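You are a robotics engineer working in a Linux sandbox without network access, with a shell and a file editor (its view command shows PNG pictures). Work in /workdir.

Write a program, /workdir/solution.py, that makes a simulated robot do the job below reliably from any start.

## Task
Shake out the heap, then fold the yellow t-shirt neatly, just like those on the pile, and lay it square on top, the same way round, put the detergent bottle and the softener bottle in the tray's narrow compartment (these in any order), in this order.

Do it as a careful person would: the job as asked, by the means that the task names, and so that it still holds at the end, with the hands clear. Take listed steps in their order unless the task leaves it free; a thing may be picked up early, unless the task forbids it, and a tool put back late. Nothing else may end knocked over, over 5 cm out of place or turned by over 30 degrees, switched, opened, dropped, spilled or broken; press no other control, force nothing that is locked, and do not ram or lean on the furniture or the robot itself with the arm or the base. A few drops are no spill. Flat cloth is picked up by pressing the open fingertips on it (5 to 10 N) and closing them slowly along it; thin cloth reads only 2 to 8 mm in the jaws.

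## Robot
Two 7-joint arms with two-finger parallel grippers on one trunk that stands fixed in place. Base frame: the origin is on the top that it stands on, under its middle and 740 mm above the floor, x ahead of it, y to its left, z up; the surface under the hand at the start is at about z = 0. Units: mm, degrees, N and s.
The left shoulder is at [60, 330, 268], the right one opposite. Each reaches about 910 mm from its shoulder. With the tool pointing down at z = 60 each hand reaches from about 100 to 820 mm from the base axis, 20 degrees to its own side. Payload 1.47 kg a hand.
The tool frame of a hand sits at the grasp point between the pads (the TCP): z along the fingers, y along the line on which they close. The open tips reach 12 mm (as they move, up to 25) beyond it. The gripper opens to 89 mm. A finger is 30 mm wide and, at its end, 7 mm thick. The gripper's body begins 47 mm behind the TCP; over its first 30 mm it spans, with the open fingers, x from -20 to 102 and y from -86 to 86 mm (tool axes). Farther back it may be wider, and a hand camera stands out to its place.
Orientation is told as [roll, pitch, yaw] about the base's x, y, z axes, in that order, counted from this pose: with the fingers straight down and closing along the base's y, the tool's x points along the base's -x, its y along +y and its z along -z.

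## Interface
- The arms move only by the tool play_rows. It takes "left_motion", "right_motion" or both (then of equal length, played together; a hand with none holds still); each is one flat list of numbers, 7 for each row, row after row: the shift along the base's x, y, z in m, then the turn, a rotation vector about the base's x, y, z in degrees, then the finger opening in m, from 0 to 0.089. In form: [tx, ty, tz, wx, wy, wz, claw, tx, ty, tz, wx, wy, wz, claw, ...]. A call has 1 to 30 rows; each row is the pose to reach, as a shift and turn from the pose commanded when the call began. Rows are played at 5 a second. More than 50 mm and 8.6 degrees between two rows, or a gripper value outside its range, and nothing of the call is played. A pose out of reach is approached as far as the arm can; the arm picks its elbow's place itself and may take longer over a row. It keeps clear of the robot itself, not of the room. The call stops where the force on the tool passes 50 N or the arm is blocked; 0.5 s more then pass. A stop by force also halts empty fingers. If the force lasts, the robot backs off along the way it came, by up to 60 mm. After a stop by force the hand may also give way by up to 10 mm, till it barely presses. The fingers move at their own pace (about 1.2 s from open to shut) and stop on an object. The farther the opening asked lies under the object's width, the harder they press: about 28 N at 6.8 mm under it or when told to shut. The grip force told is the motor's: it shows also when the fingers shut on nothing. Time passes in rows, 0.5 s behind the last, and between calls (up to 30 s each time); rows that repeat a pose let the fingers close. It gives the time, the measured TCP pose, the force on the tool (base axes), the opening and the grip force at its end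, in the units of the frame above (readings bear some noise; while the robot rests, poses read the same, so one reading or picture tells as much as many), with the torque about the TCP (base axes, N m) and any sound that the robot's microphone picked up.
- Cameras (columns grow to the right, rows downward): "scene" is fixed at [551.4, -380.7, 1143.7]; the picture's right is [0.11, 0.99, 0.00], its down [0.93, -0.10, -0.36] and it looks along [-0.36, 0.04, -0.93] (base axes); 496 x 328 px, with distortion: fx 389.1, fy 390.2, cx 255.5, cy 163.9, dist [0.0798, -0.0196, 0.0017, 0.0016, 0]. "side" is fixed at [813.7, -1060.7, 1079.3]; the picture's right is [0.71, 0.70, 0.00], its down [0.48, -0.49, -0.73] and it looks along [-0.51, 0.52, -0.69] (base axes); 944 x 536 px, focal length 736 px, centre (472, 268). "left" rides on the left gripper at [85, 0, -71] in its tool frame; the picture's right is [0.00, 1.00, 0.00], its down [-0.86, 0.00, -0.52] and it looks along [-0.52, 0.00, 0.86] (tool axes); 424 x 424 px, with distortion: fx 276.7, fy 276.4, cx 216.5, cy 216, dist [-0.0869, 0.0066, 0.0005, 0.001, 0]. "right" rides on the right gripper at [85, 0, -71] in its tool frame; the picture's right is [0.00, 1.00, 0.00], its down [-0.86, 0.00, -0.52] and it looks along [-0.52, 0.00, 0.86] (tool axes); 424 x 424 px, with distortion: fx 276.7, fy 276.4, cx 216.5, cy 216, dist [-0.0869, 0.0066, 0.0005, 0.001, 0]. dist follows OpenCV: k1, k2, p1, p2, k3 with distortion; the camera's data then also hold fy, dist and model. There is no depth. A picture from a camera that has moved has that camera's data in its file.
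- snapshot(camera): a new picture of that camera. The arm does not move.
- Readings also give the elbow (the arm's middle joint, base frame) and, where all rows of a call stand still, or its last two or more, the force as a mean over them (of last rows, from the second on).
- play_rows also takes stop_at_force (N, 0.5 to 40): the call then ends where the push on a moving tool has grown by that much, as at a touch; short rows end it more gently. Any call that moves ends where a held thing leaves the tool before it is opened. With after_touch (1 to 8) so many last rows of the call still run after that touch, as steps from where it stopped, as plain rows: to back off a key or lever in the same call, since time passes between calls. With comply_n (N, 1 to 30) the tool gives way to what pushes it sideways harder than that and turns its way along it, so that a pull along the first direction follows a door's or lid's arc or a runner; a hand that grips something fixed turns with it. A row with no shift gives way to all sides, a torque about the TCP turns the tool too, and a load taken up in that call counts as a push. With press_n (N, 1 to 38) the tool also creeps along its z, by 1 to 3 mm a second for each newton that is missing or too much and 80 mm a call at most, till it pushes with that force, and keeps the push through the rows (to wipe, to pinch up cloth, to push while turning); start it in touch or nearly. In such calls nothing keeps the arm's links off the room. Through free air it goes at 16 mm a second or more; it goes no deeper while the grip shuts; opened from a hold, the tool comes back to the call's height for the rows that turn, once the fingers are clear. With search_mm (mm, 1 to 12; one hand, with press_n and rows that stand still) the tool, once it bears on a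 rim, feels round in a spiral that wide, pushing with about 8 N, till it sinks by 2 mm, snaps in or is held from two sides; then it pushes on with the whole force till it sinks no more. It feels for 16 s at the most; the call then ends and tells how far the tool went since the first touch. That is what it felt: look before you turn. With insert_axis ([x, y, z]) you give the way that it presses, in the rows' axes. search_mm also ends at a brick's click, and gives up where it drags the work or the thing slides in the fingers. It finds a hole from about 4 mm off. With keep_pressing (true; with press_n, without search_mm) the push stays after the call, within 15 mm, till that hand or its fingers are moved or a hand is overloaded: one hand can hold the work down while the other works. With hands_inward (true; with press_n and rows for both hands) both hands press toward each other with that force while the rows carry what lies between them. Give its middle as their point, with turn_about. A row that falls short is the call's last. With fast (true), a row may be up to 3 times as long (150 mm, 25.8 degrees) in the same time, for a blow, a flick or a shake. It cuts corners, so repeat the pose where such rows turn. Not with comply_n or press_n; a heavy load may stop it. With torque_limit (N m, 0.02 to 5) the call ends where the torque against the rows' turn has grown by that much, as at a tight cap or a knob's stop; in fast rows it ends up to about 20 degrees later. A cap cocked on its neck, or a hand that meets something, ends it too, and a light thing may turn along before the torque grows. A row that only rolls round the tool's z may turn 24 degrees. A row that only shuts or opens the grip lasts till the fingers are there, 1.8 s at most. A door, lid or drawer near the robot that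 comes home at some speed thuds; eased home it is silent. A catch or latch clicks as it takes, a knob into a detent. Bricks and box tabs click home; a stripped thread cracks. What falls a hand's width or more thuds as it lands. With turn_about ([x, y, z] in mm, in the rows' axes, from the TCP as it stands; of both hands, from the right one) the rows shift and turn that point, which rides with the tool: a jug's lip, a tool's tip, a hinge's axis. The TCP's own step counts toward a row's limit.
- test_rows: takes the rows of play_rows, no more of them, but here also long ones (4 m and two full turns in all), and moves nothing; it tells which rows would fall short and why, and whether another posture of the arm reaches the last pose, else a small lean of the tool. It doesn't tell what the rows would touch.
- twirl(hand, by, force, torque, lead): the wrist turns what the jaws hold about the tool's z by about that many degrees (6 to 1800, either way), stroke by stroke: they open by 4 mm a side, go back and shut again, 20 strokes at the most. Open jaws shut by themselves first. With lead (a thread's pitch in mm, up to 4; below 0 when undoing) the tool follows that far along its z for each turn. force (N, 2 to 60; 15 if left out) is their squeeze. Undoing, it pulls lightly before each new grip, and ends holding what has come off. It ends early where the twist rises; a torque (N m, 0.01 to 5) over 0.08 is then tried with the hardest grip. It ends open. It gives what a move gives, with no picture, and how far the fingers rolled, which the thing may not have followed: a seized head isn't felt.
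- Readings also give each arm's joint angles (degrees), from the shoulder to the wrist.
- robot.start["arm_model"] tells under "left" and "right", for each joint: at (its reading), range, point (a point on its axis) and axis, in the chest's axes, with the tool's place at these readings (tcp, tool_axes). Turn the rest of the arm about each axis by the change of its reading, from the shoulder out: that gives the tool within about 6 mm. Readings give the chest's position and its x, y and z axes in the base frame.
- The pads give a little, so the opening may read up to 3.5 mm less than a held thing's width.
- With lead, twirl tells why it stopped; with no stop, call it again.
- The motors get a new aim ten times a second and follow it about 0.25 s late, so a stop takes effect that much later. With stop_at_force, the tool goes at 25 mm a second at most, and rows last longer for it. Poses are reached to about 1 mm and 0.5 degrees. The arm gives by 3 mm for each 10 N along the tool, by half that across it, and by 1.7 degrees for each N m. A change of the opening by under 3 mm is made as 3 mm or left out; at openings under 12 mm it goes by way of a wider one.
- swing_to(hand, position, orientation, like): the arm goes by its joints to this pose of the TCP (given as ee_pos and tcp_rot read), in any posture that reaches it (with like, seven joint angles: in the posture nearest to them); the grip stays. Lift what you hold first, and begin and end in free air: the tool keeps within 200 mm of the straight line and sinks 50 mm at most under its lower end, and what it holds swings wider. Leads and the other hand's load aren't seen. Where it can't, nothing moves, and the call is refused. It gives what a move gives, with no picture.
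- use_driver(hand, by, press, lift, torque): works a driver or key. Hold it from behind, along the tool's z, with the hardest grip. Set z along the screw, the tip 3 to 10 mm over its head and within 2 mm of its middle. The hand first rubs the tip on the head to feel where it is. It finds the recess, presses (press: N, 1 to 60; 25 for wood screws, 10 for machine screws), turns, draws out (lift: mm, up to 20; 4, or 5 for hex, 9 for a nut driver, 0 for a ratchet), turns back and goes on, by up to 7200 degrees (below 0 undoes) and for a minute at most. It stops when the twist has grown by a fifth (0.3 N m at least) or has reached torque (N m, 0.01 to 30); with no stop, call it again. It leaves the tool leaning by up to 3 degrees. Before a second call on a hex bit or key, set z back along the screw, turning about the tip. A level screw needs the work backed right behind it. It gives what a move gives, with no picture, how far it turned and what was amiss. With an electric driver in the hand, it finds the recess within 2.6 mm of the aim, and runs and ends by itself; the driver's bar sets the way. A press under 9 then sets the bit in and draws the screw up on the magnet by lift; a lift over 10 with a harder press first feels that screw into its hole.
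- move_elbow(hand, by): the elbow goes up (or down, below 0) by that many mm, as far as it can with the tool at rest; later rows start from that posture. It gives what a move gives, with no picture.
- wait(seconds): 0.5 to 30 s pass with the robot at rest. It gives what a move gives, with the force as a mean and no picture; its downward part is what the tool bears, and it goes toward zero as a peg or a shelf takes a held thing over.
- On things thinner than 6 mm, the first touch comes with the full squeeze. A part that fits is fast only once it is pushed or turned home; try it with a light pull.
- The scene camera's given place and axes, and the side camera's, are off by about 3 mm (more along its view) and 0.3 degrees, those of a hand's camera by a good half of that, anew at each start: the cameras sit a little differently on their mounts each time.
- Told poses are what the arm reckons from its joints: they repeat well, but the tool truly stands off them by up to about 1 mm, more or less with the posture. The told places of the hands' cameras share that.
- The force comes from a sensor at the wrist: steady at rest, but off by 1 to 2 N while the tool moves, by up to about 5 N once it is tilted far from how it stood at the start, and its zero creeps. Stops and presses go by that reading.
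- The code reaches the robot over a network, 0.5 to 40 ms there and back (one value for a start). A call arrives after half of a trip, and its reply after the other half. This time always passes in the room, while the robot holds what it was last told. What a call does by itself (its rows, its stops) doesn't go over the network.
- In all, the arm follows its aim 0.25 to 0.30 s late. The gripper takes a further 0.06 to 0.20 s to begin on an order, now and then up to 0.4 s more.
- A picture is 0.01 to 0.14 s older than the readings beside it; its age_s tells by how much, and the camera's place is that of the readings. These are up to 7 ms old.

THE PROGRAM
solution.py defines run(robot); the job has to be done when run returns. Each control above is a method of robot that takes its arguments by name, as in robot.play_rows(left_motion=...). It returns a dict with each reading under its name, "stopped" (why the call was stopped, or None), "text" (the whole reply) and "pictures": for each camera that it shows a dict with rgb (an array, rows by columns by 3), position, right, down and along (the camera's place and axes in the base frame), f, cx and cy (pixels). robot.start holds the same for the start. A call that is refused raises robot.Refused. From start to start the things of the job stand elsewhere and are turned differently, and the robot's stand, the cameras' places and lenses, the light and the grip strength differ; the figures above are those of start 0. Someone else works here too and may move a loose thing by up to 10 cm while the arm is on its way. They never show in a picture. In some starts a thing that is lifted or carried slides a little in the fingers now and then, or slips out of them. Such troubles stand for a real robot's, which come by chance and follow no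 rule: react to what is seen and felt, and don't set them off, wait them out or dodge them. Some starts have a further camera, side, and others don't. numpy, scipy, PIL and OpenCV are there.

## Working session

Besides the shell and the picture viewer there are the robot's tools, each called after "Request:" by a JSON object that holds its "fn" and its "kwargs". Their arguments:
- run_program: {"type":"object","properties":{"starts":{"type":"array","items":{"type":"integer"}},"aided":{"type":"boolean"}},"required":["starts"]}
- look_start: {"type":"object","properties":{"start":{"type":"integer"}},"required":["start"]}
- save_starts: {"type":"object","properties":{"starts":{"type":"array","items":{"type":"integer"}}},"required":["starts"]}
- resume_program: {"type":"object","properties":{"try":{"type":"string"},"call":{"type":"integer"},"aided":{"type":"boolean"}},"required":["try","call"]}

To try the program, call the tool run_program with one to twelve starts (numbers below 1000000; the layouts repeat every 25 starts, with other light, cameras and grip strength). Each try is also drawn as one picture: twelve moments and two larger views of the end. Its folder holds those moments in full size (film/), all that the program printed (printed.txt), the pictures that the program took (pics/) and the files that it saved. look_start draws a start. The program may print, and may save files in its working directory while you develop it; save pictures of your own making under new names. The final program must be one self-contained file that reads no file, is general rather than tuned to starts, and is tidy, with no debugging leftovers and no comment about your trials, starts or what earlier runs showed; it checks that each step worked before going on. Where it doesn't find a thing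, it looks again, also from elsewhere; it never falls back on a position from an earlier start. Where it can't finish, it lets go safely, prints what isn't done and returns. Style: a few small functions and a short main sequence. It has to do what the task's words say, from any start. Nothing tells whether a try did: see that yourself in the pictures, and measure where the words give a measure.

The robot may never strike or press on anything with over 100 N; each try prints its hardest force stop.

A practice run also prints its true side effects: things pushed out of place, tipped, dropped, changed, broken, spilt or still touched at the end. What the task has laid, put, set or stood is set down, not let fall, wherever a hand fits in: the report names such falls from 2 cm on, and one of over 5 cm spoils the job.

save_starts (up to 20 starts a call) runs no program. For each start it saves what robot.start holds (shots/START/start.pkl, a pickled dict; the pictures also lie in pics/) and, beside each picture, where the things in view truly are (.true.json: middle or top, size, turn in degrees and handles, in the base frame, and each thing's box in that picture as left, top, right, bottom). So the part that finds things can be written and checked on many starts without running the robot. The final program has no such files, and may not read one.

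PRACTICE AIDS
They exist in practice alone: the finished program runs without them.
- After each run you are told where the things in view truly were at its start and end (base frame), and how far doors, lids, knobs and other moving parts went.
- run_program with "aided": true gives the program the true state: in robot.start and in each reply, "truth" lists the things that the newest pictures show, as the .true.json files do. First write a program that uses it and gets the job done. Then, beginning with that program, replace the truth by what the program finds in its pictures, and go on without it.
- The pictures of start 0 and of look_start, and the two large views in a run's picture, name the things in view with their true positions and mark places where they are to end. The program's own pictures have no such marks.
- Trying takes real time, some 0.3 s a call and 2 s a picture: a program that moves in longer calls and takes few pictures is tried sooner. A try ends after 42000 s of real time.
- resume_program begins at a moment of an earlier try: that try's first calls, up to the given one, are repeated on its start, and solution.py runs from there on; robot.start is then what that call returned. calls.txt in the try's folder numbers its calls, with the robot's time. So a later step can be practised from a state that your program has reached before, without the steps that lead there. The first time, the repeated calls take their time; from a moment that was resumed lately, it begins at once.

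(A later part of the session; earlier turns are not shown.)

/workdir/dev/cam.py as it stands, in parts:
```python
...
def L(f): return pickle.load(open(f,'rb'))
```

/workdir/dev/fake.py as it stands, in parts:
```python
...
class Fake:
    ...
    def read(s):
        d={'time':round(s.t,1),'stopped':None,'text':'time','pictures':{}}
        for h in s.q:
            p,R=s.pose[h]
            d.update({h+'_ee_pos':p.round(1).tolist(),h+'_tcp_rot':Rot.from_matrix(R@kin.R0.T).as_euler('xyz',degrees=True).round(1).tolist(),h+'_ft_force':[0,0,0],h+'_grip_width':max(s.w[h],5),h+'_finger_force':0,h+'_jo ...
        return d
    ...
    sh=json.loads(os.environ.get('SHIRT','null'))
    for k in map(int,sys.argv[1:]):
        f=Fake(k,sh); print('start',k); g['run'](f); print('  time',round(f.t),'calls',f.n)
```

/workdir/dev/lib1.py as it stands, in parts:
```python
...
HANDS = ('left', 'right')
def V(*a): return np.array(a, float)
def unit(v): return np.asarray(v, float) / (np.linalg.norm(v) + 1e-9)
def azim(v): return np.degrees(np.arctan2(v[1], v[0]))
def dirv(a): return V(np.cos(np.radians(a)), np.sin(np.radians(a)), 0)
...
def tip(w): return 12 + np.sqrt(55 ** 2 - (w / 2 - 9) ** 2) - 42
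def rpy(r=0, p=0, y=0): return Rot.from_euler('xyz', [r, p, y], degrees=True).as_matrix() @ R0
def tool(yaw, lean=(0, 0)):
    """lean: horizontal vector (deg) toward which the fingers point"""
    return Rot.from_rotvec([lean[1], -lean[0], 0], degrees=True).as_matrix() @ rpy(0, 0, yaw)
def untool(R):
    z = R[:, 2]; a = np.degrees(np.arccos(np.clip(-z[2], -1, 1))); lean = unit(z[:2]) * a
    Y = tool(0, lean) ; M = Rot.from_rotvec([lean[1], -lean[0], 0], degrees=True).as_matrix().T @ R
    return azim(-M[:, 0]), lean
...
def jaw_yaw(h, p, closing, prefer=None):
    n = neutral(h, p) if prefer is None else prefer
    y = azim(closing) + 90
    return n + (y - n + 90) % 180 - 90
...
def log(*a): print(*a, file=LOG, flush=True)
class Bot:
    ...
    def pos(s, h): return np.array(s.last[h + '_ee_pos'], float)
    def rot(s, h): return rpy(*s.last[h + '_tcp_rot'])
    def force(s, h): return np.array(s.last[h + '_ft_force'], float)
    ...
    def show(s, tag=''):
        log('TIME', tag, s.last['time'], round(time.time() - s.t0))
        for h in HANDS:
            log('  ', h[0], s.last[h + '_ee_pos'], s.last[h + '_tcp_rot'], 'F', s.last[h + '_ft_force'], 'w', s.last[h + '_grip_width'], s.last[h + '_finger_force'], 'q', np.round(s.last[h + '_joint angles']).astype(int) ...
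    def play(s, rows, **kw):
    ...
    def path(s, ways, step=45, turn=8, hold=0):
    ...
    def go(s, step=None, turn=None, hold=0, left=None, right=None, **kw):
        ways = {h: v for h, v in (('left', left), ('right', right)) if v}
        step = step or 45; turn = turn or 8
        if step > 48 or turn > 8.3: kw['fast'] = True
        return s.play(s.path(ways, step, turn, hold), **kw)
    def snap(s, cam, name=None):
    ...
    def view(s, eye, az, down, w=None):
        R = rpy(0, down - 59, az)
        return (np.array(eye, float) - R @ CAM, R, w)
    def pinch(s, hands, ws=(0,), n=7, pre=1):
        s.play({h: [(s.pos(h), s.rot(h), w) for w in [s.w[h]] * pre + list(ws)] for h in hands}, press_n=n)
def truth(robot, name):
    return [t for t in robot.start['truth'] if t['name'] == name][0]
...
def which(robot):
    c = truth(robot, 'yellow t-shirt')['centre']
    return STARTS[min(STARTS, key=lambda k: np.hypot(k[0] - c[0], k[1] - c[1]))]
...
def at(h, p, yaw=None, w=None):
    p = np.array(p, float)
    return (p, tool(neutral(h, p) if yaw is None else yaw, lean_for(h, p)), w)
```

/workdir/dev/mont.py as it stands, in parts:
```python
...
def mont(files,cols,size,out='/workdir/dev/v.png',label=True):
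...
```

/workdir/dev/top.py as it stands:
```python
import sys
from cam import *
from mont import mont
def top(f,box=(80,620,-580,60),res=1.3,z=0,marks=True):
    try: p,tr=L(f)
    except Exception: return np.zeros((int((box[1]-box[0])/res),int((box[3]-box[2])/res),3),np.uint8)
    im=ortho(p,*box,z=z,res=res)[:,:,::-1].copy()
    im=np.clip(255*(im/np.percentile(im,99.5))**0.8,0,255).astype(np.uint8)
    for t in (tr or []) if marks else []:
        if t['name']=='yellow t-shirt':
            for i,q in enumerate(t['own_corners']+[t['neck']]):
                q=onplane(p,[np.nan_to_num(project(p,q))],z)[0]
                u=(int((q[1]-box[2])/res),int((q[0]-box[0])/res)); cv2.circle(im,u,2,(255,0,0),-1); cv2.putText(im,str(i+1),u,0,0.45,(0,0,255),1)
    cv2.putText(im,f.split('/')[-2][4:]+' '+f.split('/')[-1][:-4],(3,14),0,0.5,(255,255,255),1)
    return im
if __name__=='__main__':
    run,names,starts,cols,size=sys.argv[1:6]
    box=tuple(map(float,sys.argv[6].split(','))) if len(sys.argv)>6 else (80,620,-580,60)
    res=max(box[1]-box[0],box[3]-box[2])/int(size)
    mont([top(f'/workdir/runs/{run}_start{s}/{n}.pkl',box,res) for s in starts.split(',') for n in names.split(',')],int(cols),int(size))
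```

View /workdir/dev/v.png

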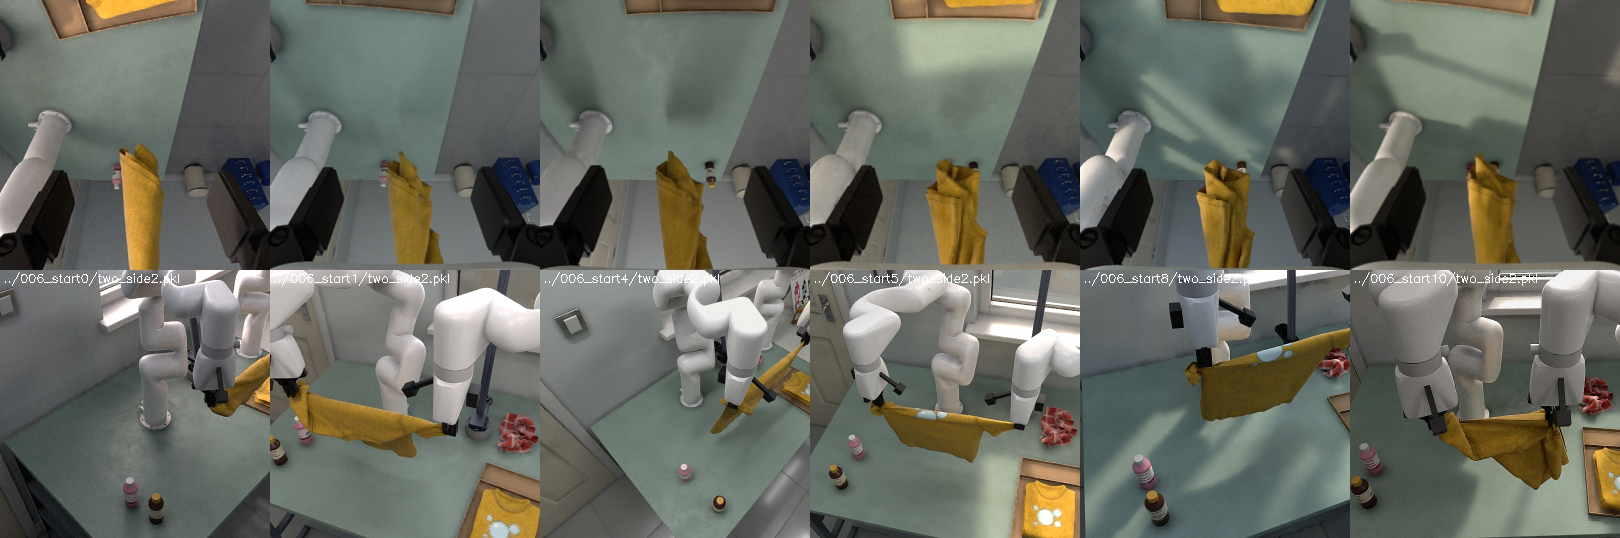

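```bash
cd /workdir; cat > dev/see1.py <<'E'
from scipy import ndimage as ndi
X0, Y0, RES, NX, NY = -260.0, -860.0, 2.0, 490, 660
GX, GY = np.meshgrid(X0 + RES * np.arange(NX), Y0 + RES * np.arange(NY), indexing='ij')
def cam_axes(p): return np.array([p['right'], p['down'], p['along']], float)
def project(p, P):
    c = (np.asarray(P, float) - np.array(p['position'])) @ cam_axes(p).T
    z = np.where(c[..., 2] > 1, c[..., 2], np.nan); x = c[..., 0] / z; y = c[..., 1] / z
    k1, k2, p1, p2, k3 = p.get('dist', np.zeros(5)); r2 = x * x + y * y
    r2 = np.where(r2 < 2.2, r2, np.nan); g = 1 + r2 * (k1 + r2 * (k2 + r2 * k3))
    u = p['f'] * (x * g + 2 * p1 * x * y + p2 * (r2 + 2 * x * x)) + p['cx']
    v = p.get('fy', p['f']) * (y * g + p1 * (r2 + 2 * y * y) + 2 * p2 * x * y) + p['cy']
    return np.nan_to_num(np.stack([u, v], -1), nan=-99.0)
def top_view(pic, z=3.0):
    uv = project(pic, np.stack([GX, GY, np.full_like(GX, z)], -1)).astype(np.float32)
    rgb = cv2.remap(pic['rgb'], uv[..., 0], uv[..., 1], cv2.INTER_LINEAR).astype(np.float32)
    h, w = pic['rgb'].shape[:2]
    seen = (uv[..., 0] > 1) & (uv[..., 0] < w - 2) & (uv[..., 1] > 1) & (uv[..., 1] < h - 2)
    return rgb, seen
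def yellow(rgb):
    r, g, b = rgb[..., 0], rgb[..., 1], rgb[..., 2]
    return (b + 2 < 0.29 * (r + g)) & (g > 0.58 * r) & (r > g)
def blob(pic, z=3.0, region=None):
    rgb, seen = top_view(pic, z)
    m = yellow(cv2.GaussianBlur(rgb, (0, 0), 0.7)) & seen
    if region is not None: m &= region
    m = ndi.binary_opening(m, iterations=1)
    lab, n = ndi.label(m)
    if n == 0: return m
    return ndi.binary_fill_holes(lab == 1 + np.argmax(np.bincount(lab.ravel())[1:]))
def points(m): return np.stack([GX[m], GY[m], 0 * GX[m]], -1)
def extreme(P, d):
    s = P @ d
    return P[s > s.max() - 2.5].mean(0)
def inward(P, p, r=35):
    return unit(P[np.linalg.norm(P - p, axis=1) < r].mean(0) - p)
E
cat > dev/e4.py <<'E'
WORK = GY < -5
def overview(b, name):
    b.go(step=100, turn=22, left=[at('left', [380, 190, 330], 160, 89)], right=[at('right', b.pos('right') * V(0, 1, 0) + V(400, 0, 280), None, 89), ([480, -280, 490], rpy(0, 4, 180), 89)])
    return b.snap('right', name)
def grab(b, targets, w0=36, n=7):
    poses = {}
    for h, (p, d) in targets.items():
        yaw = jaw_yaw(h, p, d)
        poses[h] = at(h, p + V(0, 0, tip(w0) + 2), yaw, w0)
    b.go(step=100, turn=22, **{h: [at(h, q[0] + V(0, 0, 90), untool(q[1])[0], w0)] for h, q in poses.items()})
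    for h, (p, R, w) in poses.items():
        q = targets[h][0] - R[:, 2] * tip(w0)
        low = abs(R[2, 1]) * (w0 / 2 + 7) + abs(R[2, 0]) * 15
        poses[h] = (q + V(0, 0, 3 + low), R, w0)
    b.go(**{h: [q] for h, q in poses.items()})
    b.pinch(list(targets), n=n); b.show('pinched')
def let_go(b, hands, up=100):
    b.go(**{h: [(None, None, 30), at(h, b.pos(h) + V(0, 0, up), untool(b.rot(h))[0], 40)] for h in hands})
def stretch(b, m, e, span, Y, limit=1.5, most=7):
    for i in range(most):
        b.go(step=70, turn=12, left=[at('left', m + e * span / 2, Y['left'], 0)], right=[at('right', m - e * span / 2, Y['right'], 0)])
        f = (b.force('right') - b.force('left')) @ e / 2
        log('span', span, round(f, 1))
        if f > limit: break
        span += 30 if f < 0.7 else 16
    return np.linalg.norm(b.pos('left') - b.pos('right'))
def pair(b, ms, es, span, Y, **kw):
    b.go(left=[at('left', m + e * span / 2, y, 0) for m, e, y in zip(ms, es, Y['left'])], right=[at('right', m - e * span / 2, y, 0) for m, e, y in zip(ms, es, Y['right'])], **kw)
def run(robot):
    b = Bot(robot); k = which(robot)
    sh = truth(robot, 'yellow t-shirt')
    c = np.array(sh['centre']); c[2] = 0
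    hyaw = [150, 180, 210][k % 3]
    log('variant', hyaw)
    b.go(step=100, turn=22, right=[b.view([c[0] + 60, c[1] - 110, 350], 120, 70)], left=[([400, 130, 400], tool(150), 89), b.view([380, 150, 480], 270, 40)])
    P = points(blob(b.snap('right', 'heap'), region=WORK & (GX < 260)))
    t = extreme(P, dirv(-65)); d = inward(P, t, 20)
    log('tip', t, d, sh['own_corners'][3])
    grab(b, {'right': (t + d * 12, d if k % 2 else np.cross(d, [0, 0, 1]))}, w0=30)
    b.snap('right', 'pinched')
    b.go(step=80, turn=12, right=[(t + V(60, 0, 300), None, 0), at('right', [300, -580, 600], 150, 0), at('right', [400, -330, 650], hyaw, 0)]); b.show('lifted')
    P = b.pos('right'); R = b.rot('right')
    b.play({'right': [(P + V(0, 0, dz), R, 0) for dz in (-90, 0, -90, 0)]}, fast=True); b.show('shaken')
    b.snap('left', 'hang')
    b.go(step=70, turn=12, right=[at('right', q, hyaw + 20, 0) for q in ([360, -90, 590], [360, -90, 500], [360, -260, 260], [360, -540, 90])], left=[b.view([300, 250, 500], 270, 50), b.view([350, -130, 420], 110, 105)][:1]); b.show('dragged')
    b.go(step=100, turn=22, left=[b.view([350, -130, 420], 110, 100)])
    P = points(blob(b.snap('left', 'drag'), region=WORK))
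    t = extreme(P, dirv(90)); d = inward(P, t, 25); log('tip2', t, d)
    grab(b, {'left': (t + d * 18, d if (k // 2) % 2 else np.cross(d, [0, 0, 1]))})
    Y = {h: untool(b.rot(h))[0] for h in HANDS}; e = V(0, 1, 0)
    span = stretch(b, V(430, -270, 420), e, 430, Y); b.show('stretched')
    b.snap('side', 'two_side')
    Y2 = {h: [Y[h]] * 4 for h in HANDS}
    pair(b, [V(x, -280, z) for x, z in [(490, 420), (490, 340), (370, 170), (170, 35)]], [e] * 4, span - 10, Y2, step=70, turn=12); b.show('laid')
    let_go(b, HANDS)
    P = points(blob(overview(b, 'A'), region=WORK))
    hl, hr = extreme(P, dirv(35)), extreme(P, dirv(-35)); log('hem', hl, hr, np.linalg.norm(hl - hr))
    e = unit(hl - hr); u = V(e[1], -e[0], 0)
    mode = (k // 4) % 3
    if mode == 0: T = {'left': (hl - 20 * e - 14 * u, u), 'right': (hr + 20 * e - 14 * u, u)}
    if mode == 1: T = {'left': (hl - 14 * e - 20 * u, e), 'right': (hr + 14 * e - 20 * u, e)}
    if mode == 2: T = {'left': (hl - 45 * e - 14 * u, u), 'right': (hr + 45 * e - 14 * u, u)}
    grab(b, T); span = np.linalg.norm(T['left'][0] - T['right'][0]) + 5
    Y = {h: untool(b.rot(h))[0] + 90 - azim(e) for h in HANDS}; e = V(0, 1, 0)
    Y2 = {h: [Y[h]] * 9 for h in HANDS}
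    pair(b, [V(400, -260, 250), V(420, -250, 520)], [e] * 9, span, Y2, step=70, turn=12); b.show('hem up')
    P = {h: b.pos(h) for h in HANDS}
    b.play({h: [(P[h] + V(0, 0, dz), b.rot(h), 0) for dz in (-70, 0, -70, 0)] for h in HANDS}, fast=True); b.show('shaken2')
    b.snap('side', 'hem_side')
    if k % 2: way = [(520, 490), (520, 420), (420, 280), (260, 120), (330, 60)]
    else: way = [(240, 490), (240, 420), (340, 250), (570, 40)]
    pair(b, [V(x, -260, z) for x, z in way], [e] * 9, span, Y2, step=60, turn=12); b.show('laid2')
    let_go(b, HANDS)
    overview(b, 'B'); b.snap('side', 'B_side'); b.show('end')
E
cat dev/lib1.py dev/see1.py dev/e4.py > solution.py
cd dev; python3 - <<'E'
import os
os.chdir('/tmp/f'); exec(open('/workdir/solution.py').read())
import sys; sys.path.insert(0,'/workdir/dev')
from cam import L
from mont import mont
ims=[]
for s in range(12):
    p,tr=L(f'/workdir/runs/006_start{s}/heap.pkl'); t=[t for t in tr if t['name']=='yellow t-shirt'][0]; c=t['centre']
    m=blob(p,region=WORK&(GX<260)); P=points(m); tp=extreme(P,dirv(-65)); d=inward(P,tp,20)
    im=top_view(p)[0].astype(np.uint8)[:,:,::-1].copy(); im[m^ndi.binary_erosion(m)]=(255,0,0)
    for q in (tp,tp+12*d,t['own_corners'][3]): im[int(round((q[0]-X0)/2)),int(round((q[1]-Y0)/2))]=(0,0,255)
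    i,j=int((c[0]-X0)/2),int((c[1]-Y0)/2); ims.append(im[i-70:i+70,j-75:j+85])
mont(ims,6,260)
E
```

```text
(no output)
```

View /workdir/dev/v.png

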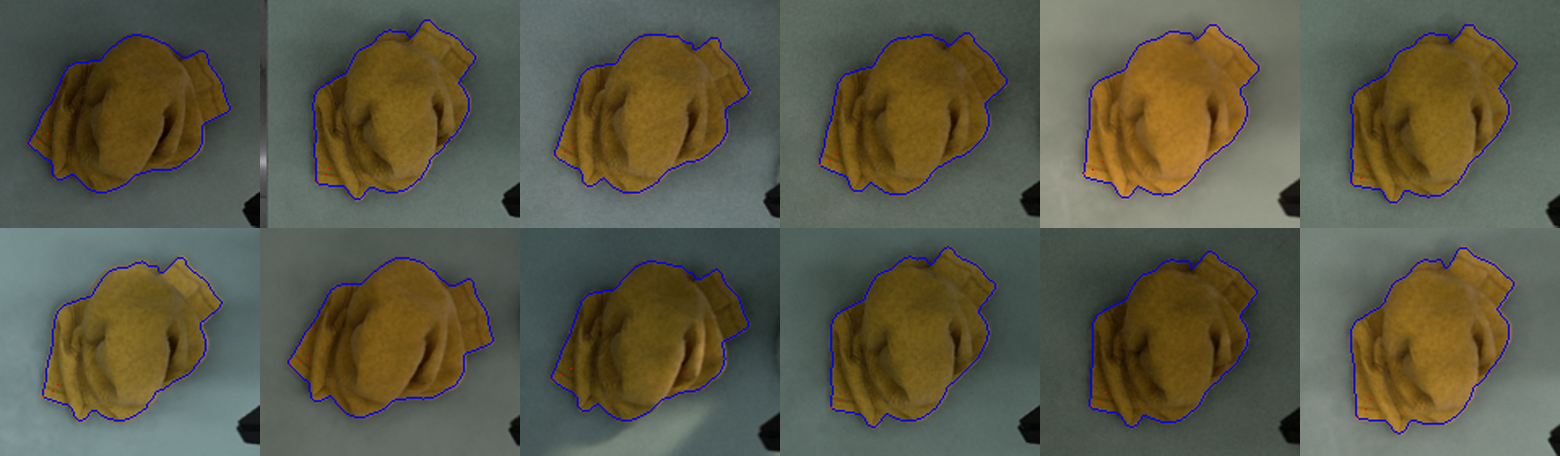

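```bash
cd /workdir; sed -i 's/t + d \* 12, d if k % 2/t + d * 7, d if k % 2/' dev/e4.py; cat dev/lib1.py dev/see1.py dev/e4.py > solution.py
python3 - <<'E'
s=open('/workdir/dev/fake.py').read()
s=s.replace("""    for k in map(int,sys.argv[1:]):
""","""    PICS=json.loads(os.environ.get('PICS','{}'))
    old=g['Bot'].snap
    def snap(s,c,name=None):
        p=old(s,c,name)
        return cam.L('/workdir/runs/'+PICS[name].replace('#',str(k))+'.pkl')[0] if name in PICS else p
    g['Bot'].snap=snap
    for k in map(int,sys.argv[1:]):
""")
open('/workdir/dev/fake.py','w').write(s)
E
PICS='{"heap":"006_start#/heap","drag":"006_start#/drag","A":"006_start5/flat"}' python3 dev/fake.py 0 1 2 3 7 10
```

```text
start 0
  time 49 calls 29
start 1
  time 50 calls 29
start 2
call 1 right elbow 12 [   0. -608.  265.] [  76. -153.  507.] [-98. -47.  -8. 151.   2.  68. -44.]
  time 50 calls 29
start 3
call 1 right elbow 12 [  62. -614.  264.] [  33. -147.  501.] [-84. -48.  -8. 152.  -1.  66. -29.]
call 2 right elbow 0 [  69. -623.  235.] [  54. -167.  517.] [-89. -43.  -2. 154.   3.  62. -13.]
  time 50 calls 29
start 7
call 1 right elbow 12 [ 117. -613.  264.] [  16. -153.  504.] [-77. -48.  -4. 152.   1.  65. -20.]
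call 2 right elbow 0 [ 116. -622.  240.] [  37. -170.  518.] [-82. -43.   0. 153.   4.  61.  -5.]
  time 51 calls 29
start 10
  time 50 calls 29
```

Request:
{"fn": "run_program", "kwargs": {"starts": [12,13,14,15,16,17,18,19,20,21,22,23], "aided": true}}

```text
start 12: the program ran to its end; ended at 61 s after 34 calls; force stops 1, the hardest at 50 N; side effects: none; picture: runs/007_start12/film.png
truly, at the start (base frame, mm): yellow t-shirt middle [67.0, -582.0, 32.0], its own corners (two of the hem, then the upper outer ends) [[146.0, -591.0, 1.0], [73.0, -586.0, 1.0], [36.0, -476.0, 1.0], [108.0, -667.0, 1.0]], the middle of its top edge [-11.0, -544.0, 5.0], 21% lying open; detergent bottle middle [547.0, -660.0, 64.0], turned 115.0 degrees; tray's narrow compartment top [318.0, 131.0, 4.0], turned 89.0 degrees; softener bottle middle [439.0, -646.0, 64.0], turned 105.0 degrees; folded yellow t-shirt middle [489.0, 130.0, 35.0], turned 89.0 degrees; folded yellow t-shirt middle [483.0, 130.0, 14.0], turned 88.0 degrees; brown offer tray middle [446.0, 129.0, 8.0], turned 89.0 degrees
truly, at the end (base frame, mm): yellow t-shirt middle [321.0, -190.0, 17.0], its own corners (two of the hem, then the upper outer ends) [[264.0, -138.0, 1.0], [318.0, -168.0, 1.0], [573.0, -178.0, 5.0], [215.0, -211.0, 1.0]], the middle of its top edge [372.0, -221.0, 2.0], 34% lying open; detergent bottle middle [547.0, -660.0, 64.0], turned 115.0 degrees; tray's narrow compartment top [318.0, 131.0, 4.0], turned 89.0 degrees; softener bottle middle [439.0, -646.0, 64.0], turned 105.0 degrees; folded yellow t-shirt middle [489.0, 130.0, 35.0], turned 89.0 degrees; folded yellow t-shirt middle [483.0, 130.0, 14.0], turned 88.0 degrees; brown offer tray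 middle [446.0, 129.0, 8.0], turned 89.0 degrees; red dishcloth middle [83.0, 152.0, 20.0], its own corners [[126.0, 86.0, 1.0], [146.0, 217.0, 20.0], [106.0, 203.0, 34.0], [-11.0, 130.0, 1.0]], 28% lying open

start 13: the program ran to its end; ended at 65 s after 35 calls; force stops 0; side effects: none; picture: runs/007_start13/film.png
truly, at the start (base frame, mm): yellow t-shirt middle [64.0, -555.0, 32.0], its own corners (two of the hem, then the upper outer ends) [[143.0, -554.0, 1.0], [70.0, -559.0, 1.0], [19.0, -454.0, 1.0], [115.0, -635.0, 1.0]], the middle of its top edge [-19.0, -528.0, 5.0], 21% lying open; detergent bottle middle [519.0, -629.0, 64.0], turned 78.0 degrees; tray's narrow compartment top [292.0, 148.0, 4.0], turned 90.0 degrees; softener bottle middle [437.0, -654.0, 64.0], turned 102.0 degrees; folded yellow t-shirt middle [463.0, 150.0, 35.0], turned 91.0 degrees; brown offer tray middle [420.0, 148.0, 8.0], turned 90.0 degrees; folded yellow t-shirt middle [456.0, 149.0, 14.0], turned 90.0 degrees
truly, at the end (base frame, mm): yellow t-shirt middle [426.0, -263.0, 9.0], its own corners (two of the hem, then the upper outer ends) [[341.0, -421.0, 13.0], [358.0, -107.0, 17.0], [484.0, -78.0, 15.0], [484.0, -428.0, 1.0]], the middle of its top edge [599.0, -256.0, 2.0], 63% lying open; detergent bottle middle [519.0, -629.0, 64.0], turned 78.0 degrees; tray's narrow compartment top [292.0, 148.0, 4.0], turned 90.0 degrees; softener bottle middle [437.0, -654.0, 64.0], turned 102.0 degrees; folded yellow t-shirt middle [463.0, 150.0, 35.0], turned 91.0 degrees; folded yellow t-shirt middle [456.0, 149.0, 14.0], turned 90.0 degrees; brown offer tray middle [420.0, 148.0, 8.0], turned 90.0 degrees; red dishcloth middle [83.0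, 152.0, 20.0], its own corners [[126.0, 86.0, 1.0], [146.0, 217.0, 20.0], [106.0, 203.0, 34.0], [-11.0, 130.0, 1.0]], 28% lying open

start 14: the program ran to its end; ended at 69 s after 34 calls; force stops 0; side effects: none; picture: runs/007_start14/film.png
truly, at the start (base frame, mm): yellow t-shirt middle [50.0, -668.0, 32.0], its own corners (two of the hem, then the upper outer ends) [[129.0, -660.0, 1.0], [57.0, -671.0, 1.0], [-3.0, -570.0, 1.0], [108.0, -742.0, 1.0]], the middle of its top edge [-35.0, -647.0, 5.0], 21% lying open; detergent bottle middle [513.0, -625.0, 64.0], turned 119.0 degrees; tray's narrow compartment top [292.0, 181.0, 4.0], turned 81.0 degrees; softener bottle middle [374.0, -627.0, 64.0], turned 81.0 degrees; folded yellow t-shirt middle [462.0, 156.0, 35.0], turned 81.0 degrees; folded yellow t-shirt middle [455.0, 162.0, 14.0], turned 80.0 degrees; brown offer tray middle [419.0, 161.0, 8.0], turned 81.0 degrees
truly, at the end (base frame, mm): yellow t-shirt middle [487.0, -239.0, 10.0], its own corners (two of the hem, then the upper outer ends) [[346.0, -232.0, 12.0], [515.0, -38.0, 12.0], [368.0, -77.0, 12.0], [566.0, -464.0, 11.0]], the middle of its top edge [496.0, -247.0, 12.0], 46% lying open; detergent bottle middle [513.0, -625.0, 64.0], turned 119.0 degrees; tray's narrow compartment top [292.0, 181.0, 4.0], turned 81.0 degrees; softener bottle middle [374.0, -627.0, 64.0], turned 81.0 degrees; folded yellow t-shirt middle [462.0, 156.0, 35.0], turned 81.0 degrees; folded yellow t-shirt middle [455.0, 162.0, 14.0], turned 80.0 degrees; brown offer tray middle [419.0, 161.0, 8.0], turned 81.0 degrees; red dishcloth middle [83.0, 152.0, 20.0], its own corners [[126.0, 86.0, 1.0], [146.0, 216.0, 20.0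], [106.0, 203.0, 34.0], [-11.0, 130.0, 1.0]], 28% lying open
truly, parts that move: door lever turns from 0 (shut) to 40 (open) degrees: -0 at the start, -0 to -0 on the way, -0 at the end

start 15: the program ran to its end; ended at 66 s after 35 calls; force stops 0; side effects: none; picture: runs/007_start15/film.png
truly, at the start (base frame, mm): yellow t-shirt middle [-14.0, -550.0, 32.0], its own corners (two of the hem, then the upper outer ends) [[65.0, -556.0, 1.0], [-8.0, -554.0, 1.0], [-49.0, -445.0, 1.0], [29.0, -634.0, 1.0]], the middle of its top edge [-94.0, -515.0, 5.0], 20% lying open; detergent bottle middle [428.0, -649.0, 64.0], turned 116.0 degrees; tray's narrow compartment top [201.0, 198.0, 4.0], turned 83.0 degrees; softener bottle middle [313.0, -628.0, 64.0], turned 65.0 degrees; folded yellow t-shirt middle [372.0, 178.0, 35.0], turned 83.0 degrees; folded yellow t-shirt middle [366.0, 183.0, 14.0], turned 82.0 degrees; brown offer tray middle [329.0, 182.0, 8.0], turned 83.0 degrees
truly, at the end (base frame, mm): yellow t-shirt middle [434.0, -263.0, 1.0], its own corners (two of the hem, then the upper outer ends) [[348.0, -420.0, 13.0], [355.0, -112.0, 26.0], [459.0, -84.0, 1.0], [540.0, -475.0, 3.0]], the middle of its top edge [548.0, -251.0, -86.0], 62% lying open; detergent bottle middle [428.0, -649.0, 64.0], turned 116.0 degrees; tray's narrow compartment top [201.0, 198.0, 4.0], turned 83.0 degrees; softener bottle middle [313.0, -628.0, 64.0], turned 65.0 degrees; folded yellow t-shirt middle [372.0, 178.0, 35.0], turned 83.0 degrees; folded yellow t-shirt middle [366.0, 183.0, 14.0], turned 82.0 degrees; brown offer tray middle [329.0, 182.0, 8.0], turned 83.0 degrees

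start 16: the program ran to its end; ended at 66 s after 33 calls; force stops 0; side effects: none; picture: runs/007_start16/film.png
truly, at the start (base frame, mm): yellow t-shirt middle [104.0, -542.0, 32.0], its own corners (two of the hem, then the upper outer ends) [[182.0, -560.0, 1.0], [110.0, -547.0, 1.0], [85.0, -433.0, 1.0], [135.0, -632.0, 1.0]], the middle of its top edge [30.0, -496.0, 5.0], 20% lying open; detergent bottle middle [473.0, -647.0, 64.0], turned 81.0 degrees; tray's narrow compartment top [300.0, 199.0, 4.0], turned 78.0 degrees; softener bottle middle [394.0, -626.0, 64.0], turned 97.0 degrees; folded yellow t-shirt middle [468.0, 166.0, 35.0], turned 79.0 degrees; folded yellow t-shirt middle [462.0, 172.0, 14.0], turned 78.0 degrees; brown offer tray middle [425.0, 173.0, 8.0], turned 78.0 degrees
truly, at the end (base frame, mm): yellow t-shirt middle [393.0, -306.0, 12.0], its own corners (two of the hem, then the upper outer ends) [[198.0, -370.0, 6.0], [303.0, -182.0, 7.0], [594.0, -164.0, 20.0], [347.0, -367.0, 1.0]], the middle of its top edge [546.0, -377.0, 4.0], 57% lying open; detergent bottle middle [473.0, -647.0, 64.0], turned 81.0 degrees; tray's narrow compartment top [300.0, 199.0, 4.0], turned 78.0 degrees; softener bottle middle [394.0, -626.0, 64.0], turned 97.0 degrees; folded yellow t-shirt middle [468.0, 166.0, 35.0], turned 79.0 degrees; folded yellow t-shirt middle [462.0, 172.0, 14.0], turned 78.0 degrees; brown offer tray middle [425.0, 173.0, 8.0], turned 78.0 degrees; red dishcloth middle [83.0, 152.0, 20.0], its own corners [[126.0, 86.0, 1.0], [146.0, 216.0, 20.0], [106.0, 203.0, 34.0], [-11.0, 130.0, 1.0]], 28% lying open

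start 17: the program ran to its end; ended at 59 s after 34 calls; force stops 0; side effects: none; picture: runs/007_start17/film.png
truly, at the start (base frame, mm): yellow t-shirt middle [-13.0, -577.0, 32.0], its own corners (two of the hem, then the upper outer ends) [[64.0, -558.0, 1.0], [-6.0, -579.0, 1.0], [-80.0, -489.0, 1.0], [55.0, -642.0, 1.0]], the middle of its top edge [-100.0, -570.0, 5.0], 20% lying open; detergent bottle middle [419.0, -639.0, 64.0], turned 86.0 degrees; tray's narrow compartment top [197.0, 158.0, 4.0], turned 80.0 degrees; softener bottle middle [310.0, -633.0, 64.0], turned 92.0 degrees; folded yellow t-shirt middle [367.0, 130.0, 35.0], turned 81.0 degrees; folded yellow t-shirt middle [361.0, 137.0, 14.0], turned 80.0 degrees; brown offer tray middle [324.0, 136.0, 8.0], turned 80.0 degrees
truly, at the end (base frame, mm): yellow t-shirt middle [391.0, -259.0, 7.0], its own corners (two of the hem, then the upper outer ends) [[345.0, -402.0, 17.0], [360.0, -121.0, 22.0], [415.0, -87.0, 7.0], [441.0, -453.0, 1.0]], the middle of its top edge [556.0, -242.0, -33.0], 62% lying open; detergent bottle middle [419.0, -639.0, 64.0], turned 86.0 degrees; tray's narrow compartment top [197.0, 158.0, 4.0], turned 80.0 degrees; softener bottle middle [310.0, -633.0, 64.0], turned 92.0 degrees; folded yellow t-shirt middle [367.0, 130.0, 35.0], turned 81.0 degrees; folded yellow t-shirt middle [361.0, 137.0, 14.0], turned 80.0 degrees; brown offer tray middle [324.0, 136.0, 8.0], turned 80.0 degrees

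start 18: the program ran to its end; ended at 61 s after 35 calls; force stops 0; side effects: none; picture: runs/007_start18/film.png
truly, at the start (base frame, mm): yellow t-shirt middle [-50.0, -646.0, 32.0], its own corners (two of the hem, then the upper outer ends) [[30.0, -647.0, 1.0], [-43.0, -650.0, 1.0], [-92.0, -544.0, 1.0], [-1.0, -727.0, 1.0]], the middle of its top edge [-132.0, -617.0, 5.0], 21% lying open; detergent bottle middle [415.0, -653.0, 64.0], turned 84.0 degrees; tray's narrow compartment top [211.0, 171.0, 4.0], turned 88.0 degrees; softener bottle middle [261.0, -629.0, 64.0], turned 76.0 degrees; folded yellow t-shirt middle [383.0, 166.0, 35.0], turned 88.0 degrees; folded yellow t-shirt middle [376.0, 167.0, 14.0], turned 87.0 degrees; brown offer tray middle [340.0, 166.0, 8.0], turned 88.0 degrees
truly, at the end (base frame, mm): yellow t-shirt middle [492.0, -226.0, 1.0], its own corners (two of the hem, then the upper outer ends) [[362.0, -233.0, 2.0], [534.0, -71.0, 2.0], [363.0, -57.0, 15.0], [565.0, -439.0, -49.0]], the middle of its top edge [495.0, -227.0, 11.0], 42% lying open; detergent bottle middle [415.0, -653.0, 64.0], turned 84.0 degrees; tray's narrow compartment top [211.0, 171.0, 4.0], turned 88.0 degrees; softener bottle middle [261.0, -629.0, 64.0], turned 76.0 degrees; folded yellow t-shirt middle [383.0, 166.0, 35.0], turned 88.0 degrees; folded yellow t-shirt middle [376.0, 167.0, 14.0], turned 87.0 degrees; brown offer tray middle [340.0, 166.0, 8.0], turned 88.0 degrees
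truly, parts that move: door lever turns from 0 (shut) to 40 (open) degrees: -0 at the start, -0 to -0 on the way, -0 at the end

start 19: the program ran to its end; ended at 59 s after 34 calls; force stops 0; side effects: none; picture: runs/007_start19/film.png
truly, at the start (base frame, mm): yellow t-shirt middle [48.0, -555.0, 32.0], its own corners (two of the hem, then the upper outer ends) [[124.0, -579.0, 1.0], [53.0, -560.0, 1.0], [36.0, -445.0, 1.0], [72.0, -646.0, 1.0]], the middle of its top edge [-23.0, -503.0, 5.0], 21% lying open; detergent bottle middle [524.0, -643.0, 64.0], turned 89.0 degrees; tray's narrow compartment top [292.0, 212.0, 4.0], turned 78.0 degrees; softener bottle middle [397.0, -650.0, 64.0], turned 87.0 degrees; folded yellow t-shirt middle [460.0, 177.0, 35.0], turned 78.0 degrees; folded yellow t-shirt middle [455.0, 183.0, 14.0], turned 77.0 degrees; brown offer tray middle [418.0, 185.0, 8.0], turned 78.0 degrees
truly, at the end (base frame, mm): yellow t-shirt middle [385.0, -257.0, 8.0], its own corners (two of the hem, then the upper outer ends) [[341.0, -409.0, 5.0], [365.0, -134.0, 21.0], [413.0, -79.0, 7.0], [434.0, -438.0, 10.0]], the middle of its top edge [569.0, -239.0, 2.0], 62% lying open; detergent bottle middle [524.0, -643.0, 64.0], turned 89.0 degrees; tray's narrow compartment top [292.0, 212.0, 4.0], turned 78.0 degrees; softener bottle middle [397.0, -650.0, 64.0], turned 87.0 degrees; folded yellow t-shirt middle [460.0, 177.0, 35.0], turned 78.0 degrees; folded yellow t-shirt middle [455.0, 183.0, 14.0], turned 77.0 degrees; brown offer tray middle [418.0, 185.0, 8.0], turned 78.0 degrees; red dishcloth middle [83.0, 152.0, 20.0], its own corners [[126.0, 86.0, 1.0], [146.0, 216.0, 20.0], [106.0, 203.0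, 34.0], [-11.0, 130.0, 1.0]], 28% lying open

start 20: the program ran to its end; ended at 64 s after 34 calls; force stops 0; side effects: none; picture: runs/007_start20/film.png
truly, at the start (base frame, mm): yellow t-shirt middle [121.0, -663.0, 32.0], its own corners (two of the hem, then the upper outer ends) [[201.0, -655.0, 1.0], [128.0, -667.0, 1.0], [67.0, -567.0, 1.0], [180.0, -738.0, 1.0]], the middle of its top edge [36.0, -645.0, 5.0], 21% lying open; detergent bottle middle [483.0, -664.0, 64.0], turned 78.0 degrees; tray's narrow compartment top [293.0, 148.0, 4.0], turned 101.0 degrees; softener bottle middle [369.0, -638.0, 64.0], turned 101.0 degrees; folded yellow t-shirt middle [461.0, 183.0, 35.0], turned 101.0 degrees; folded yellow t-shirt middle [453.0, 175.0, 14.0], turned 100.0 degrees; brown offer tray middle [419.0, 173.0, 8.0], turned 101.0 degrees
truly, at the end (base frame, mm): yellow t-shirt middle [372.0, -257.0, 5.0], its own corners (two of the hem, then the upper outer ends) [[594.0, -421.0, 2.0], [600.0, -106.0, 12.0], [292.0, -122.0, 1.0], [274.0, -403.0, 2.0]], the middle of its top edge [174.0, -247.0, 2.0], 89% lying open; detergent bottle middle [483.0, -664.0, 64.0], turned 78.0 degrees; tray's narrow compartment top [293.0, 148.0, 4.0], turned 101.0 degrees; softener bottle middle [369.0, -638.0, 64.0], turned 101.0 degrees; folded yellow t-shirt middle [461.0, 183.0, 35.0], turned 101.0 degrees; folded yellow t-shirt middle [453.0, 175.0, 14.0], turned 100.0 degrees; brown offer tray middle [419.0, 173.0, 8.0], turned 101.0 degrees; red dishcloth middle [83.0, 152.0, 20.0], its own corners [[126.0, 86.0, 1.0], [146.0, 217.0, 20.0], [106.0, 203.0, 34.0], [-11.0, 130.0, 1.0]], 28% lying open

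start 21: the program ran to its end; ended at 60 s after 34 calls; force stops 0; side effects: none; picture: runs/007_start21/film.png
truly, at the start (base frame, mm): yellow t-shirt middle [1.0, -673.0, 32.0], its own corners (two of the hem, then the upper outer ends) [[79.0, -657.0, 1.0], [9.0, -675.0, 1.0], [-62.0, -582.0, 1.0], [67.0, -741.0, 1.0]], the middle of its top edge [-85.0, -662.0, 5.0], 21% lying open; detergent bottle middle [390.0, -649.0, 64.0], turned 88.0 degrees; tray's narrow compartment top [203.0, 187.0, 4.0], turned 84.0 degrees; softener bottle middle [320.0, -646.0, 64.0], turned 97.0 degrees; folded yellow t-shirt middle [374.0, 171.0, 35.0], turned 85.0 degrees; folded yellow t-shirt middle [368.0, 176.0, 14.0], turned 84.0 degrees; brown offer tray middle [331.0, 174.0, 8.0], turned 84.0 degrees
truly, at the end (base frame, mm): yellow t-shirt middle [431.0, -260.0, 3.0], its own corners (two of the hem, then the upper outer ends) [[342.0, -407.0, 11.0], [351.0, -107.0, 14.0], [479.0, -88.0, 9.0], [504.0, -449.0, 10.0]], the middle of its top edge [561.0, -256.0, -84.0], 58% lying open; detergent bottle middle [390.0, -649.0, 64.0], turned 88.0 degrees; tray's narrow compartment top [203.0, 187.0, 4.0], turned 84.0 degrees; softener bottle middle [320.0, -646.0, 64.0], turned 97.0 degrees; folded yellow t-shirt middle [374.0, 171.0, 35.0], turned 85.0 degrees; folded yellow t-shirt middle [368.0, 176.0, 14.0], turned 84.0 degrees; brown offer tray middle [331.0, 174.0, 8.0], turned 84.0 degrees

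start 22: the program ran to its end; ended at 60 s after 33 calls; force stops 0; side effects: none; picture: runs/007_start22/film.png
truly, at the start (base frame, mm): yellow t-shirt middle [-52.0, -649.0, 32.0], its own corners (two of the hem, then the upper outer ends) [[27.0, -654.0, 1.0], [-46.0, -653.0, 1.0], [-90.0, -545.0, 1.0], [-7.0, -732.0, 1.0]], the middle of its top edge [-133.0, -616.0, 5.0], 21% lying open; detergent bottle middle [411.0, -640.0, 64.0], turned 117.0 degrees; tray's narrow compartment top [208.0, 163.0, 4.0], turned 87.0 degrees; softener bottle middle [291.0, -636.0, 64.0], turned 87.0 degrees; folded yellow t-shirt middle [380.0, 155.0, 35.0], turned 87.0 degrees; folded yellow t-shirt middle [373.0, 157.0, 14.0], turned 86.0 degrees; brown offer tray middle [337.0, 156.0, 8.0], turned 87.0 degrees
truly, at the end (base frame, mm): yellow t-shirt middle [390.0, -273.0, 5.0], its own corners (two of the hem, then the upper outer ends) [[144.0, -225.0, 2.0], [280.0, -134.0, 14.0], [544.0, -168.0, -83.0], [308.0, -399.0, 7.0]], the middle of its top edge [530.0, -379.0, 3.0], 57% lying open; detergent bottle middle [411.0, -640.0, 64.0], turned 117.0 degrees; tray's narrow compartment top [208.0, 163.0, 4.0], turned 87.0 degrees; softener bottle middle [291.0, -636.0, 64.0], turned 87.0 degrees; folded yellow t-shirt middle [380.0, 155.0, 35.0], turned 87.0 degrees; folded yellow t-shirt middle [373.0, 157.0, 14.0], turned 86.0 degrees; brown offer tray middle [337.0, 156.0, 8.0], turned 87.0 degrees
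truly, parts that move: door lever turns from 0 (shut) to 40 (open) degrees: -0 at the start, -0 to -0 on the way, -0 at the end

start 23: the program ran to its end; ended at 61 s after 35 calls; force stops 0; side effects: none; picture: runs/007_start23/film.png
truly, at the start (base frame, mm): yellow t-shirt middle [39.0, -615.0, 32.0], its own corners (two of the hem, then the upper outer ends) [[115.0, -593.0, 1.0], [46.0, -617.0, 1.0], [-31.0, -529.0, 1.0], [109.0, -678.0, 1.0]], the middle of its top edge [-48.0, -611.0, 5.0], 20% lying open; detergent bottle middle [529.0, -633.0, 64.0], turned 86.0 degrees; tray's narrow compartment top [309.0, 134.0, 4.0], turned 86.0 degrees; softener bottle middle [369.0, -632.0, 64.0], turned 106.0 degrees; door lever middle [-222.0, -1011.0, 281.0], turned to -0.0 degrees (shut 0.0, open 40.0); folded yellow t-shirt middle [481.0, 125.0, 35.0], turned 87.0 degrees; brown offer tray middle [437.0, 126.0, 8.0], turned 86.0 degrees; folded yellow t-shirt middle [474.0, 127.0, 14.0], turned 86.0 degrees
truly, at the end (base frame, mm): yellow t-shirt middle [422.0, -256.0, 9.0], its own corners (two of the hem, then the upper outer ends) [[354.0, -412.0, 12.0], [363.0, -121.0, 14.0], [486.0, -44.0, 1.0], [535.0, -410.0, 26.0]], the middle of its top edge [559.0, -242.0, 2.0], 64% lying open; detergent bottle middle [529.0, -633.0, 64.0], turned 86.0 degrees; tray's narrow compartment top [309.0, 134.0, 4.0], turned 86.0 degrees; softener bottle middle [369.0, -632.0, 64.0], turned 106.0 degrees; folded yellow t-shirt middle [481.0, 125.0, 35.0], turned 87.0 degrees; folded yellow t-shirt middle [474.0, 127.0, 14.0], turned 86.0 degrees; brown offer tray middle [437.0, 126.0, 8.0], turned 86.0 degrees; red dishcloth middle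 [83.0, 152.0, 20.0], its own corners [[126.0, 86.0, 1.0], [146.0, 216.0, 20.0], [106.0, 203.0, 34.0], [-11.0, 130.0, 1.0]], 28% lying open
truly, parts that move: door lever turns from 0 (shut) to 40 (open) degrees: -0 at the start, -0 to -0 on the way, -0 at the end
```

```bash
cd /workdir; S=12,13,14,15,16,17,18,19,20,21,22,23; for s in ${S//,/ }; do echo -n "$s: "; grep -hE "^(variant|STOP|TEXT|TIME end|span|hem)" runs/007_start$s/log.txt | cut -c1-150| tr '\n' ';'; echo; done; cd dev; python3 top.py 007 A $S 4 380; cp v.png v1.png; python3 top.py 007 B $S 4 380
```

```text
12: variant 150;span 430 0.6;span 460 1.4;span 476 2.3;hem [ 461.1 -156.9    0. ] [ 412.7 -375.7    0. ] 224.07717475663065;STOP stopped in row 3 (right hand): the force on the tool passed its limit at 50 N (the readings are from after the stop) (hand on the other arm); the;TEXT stops so far: 1, the hardest at 50 N;TEXT stopped in row 3 (right hand): the force on the tool passed its limit at 50 N (the readings are from after the stop) (hand on the other arm); the;TEXT stops so far: 1, the hardest at 50 N;TEXT stops so far: 1, the hardest at 50 N;TEXT stops so far: 1, the hardest at 50 N;TEXT stops so far: 1, the hardest at 50 N;TEXT stops so far: 1, the hardest at 50 N;TEXT stops so far: 1, the hardest at 50 N;TIME end 61.0 1428;
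13: variant 180;span 430 0.3;span 460 0.6;span 490 1.3;span 506 3.2;hem [ 430.8 -126.5    0. ] [ 444.7 -427.7    0. ] 301.4880341277614;TIME end 64.8 1501;
14: variant 210;span 430 0.8;span 446 1.5;span 462 2.4;STOP stopped in row 4 (right hand): the arm was blocked (forearm on something outside); the commanded pose is now the measured one;TEXT the right forearm leant on something, up to 83 N;TEXT hardest press of base, trunk or arm so far: 82 N;TEXT stops so far: 1;TEXT stopped in row 4 (right hand): the arm was blocked (forearm on something outside); the commanded pose is now the measured one;TEXT hardest press of base, trunk or arm so far: 82 N;TEXT stops so far: 1;hem [ 320.8 -138.5    0. ] [ 176.5 -495.7    0. ] 385.19617116188704;TEXT hardest press of base, trunk or arm so far: 82 N;TEXT stops so far: 1;TEXT hardest press of base, trunk or arm so far: 82 N;TEXT stops so far: 1;TEXT hardest press of base, trunk or arm so far: 82 N;TEXT stops so far: 1;TEXT hardest press of base, trunk or arm so far: 82 N;TEXT stops so far: 1;TEXT hardest press of base, trunk or arm so far: 82 N;TEXT stops so far: 1;TEXT hardest press of base, trunk or arm so far: 82 N;TEXT stops so far: 1;TEXT hardest press of base, trunk or arm so far: 82 N;TEXT stops so far: 1;TEXT hardest press of base, trunk or arm so far: 82 N;TEXT stops so far: 1;TIME end 68.7 1816;
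15: variant 150;span 430 0.4;span 460 1.0;span 476 1.2;span 492 2.7;hem [ 430.3 -111.7    0. ] [ 441.5 -414.5    0. ] 302.99331507409835;TIME end 65.8 1508;
16: variant 180;span 430 1.0;span 446 1.6;hem [ 474.7 -184.3    0. ] [ 408.7 -401.7    0. ] 227.1338323054885;TIME end 65.9 1572;
17: variant 210;span 430 0.2;span 460 0.6;span 490 2.0;hem [ 446.3 -121.7    0. ] [ 448.3 -420.3    0. ] 298.5781270608811;TIME end 58.7 1475;
18: variant 150;span 430 0.2;span 460 0.8;span 476 1.4;span 492 2.4;hem [ 332.4 -129.4    0. ] [ 177.8 -497.7    0. ] 399.3885228974691;TIME end 60.6 1637;
19: variant 180;span 430 0.6;span 460 1.0;span 476 1.6;hem [ 432.8 -122.5    0. ] [ 441.5 -418.5    0. ] 296.12930030647084;TIME end 59.3 1386;
20: variant 210;span 430 0.8;span 446 1.2;span 462 2.2;hem [ 442.3 -159.7    0. ] [ 425.5 -468.5    0. ] 309.2416167837382;TIME end 64.0 1527;
21: variant 150;span 430 0.3;span 460 0.6;span 490 1.8;hem [ 438.7 -118.3    0. ] [ 440.7 -421.7    0. ] 303.3399266682695;TIME end 59.7 1382;
22: variant 180;span 430 0.6;span 460 1.6;hem [ 436.7 -156.3    0. ] [ 394.7 -377.7    0. ] 225.28303186091145;TIME end 59.9 1457;
23: variant 210;span 430 0.3;span 460 0.6;span 490 1.5;span 506 3.2;hem [ 429.8 -123.     0. ] [ 438.3 -424.3    0. ] 301.40660253388677;TIME end 61.3 1419;
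```

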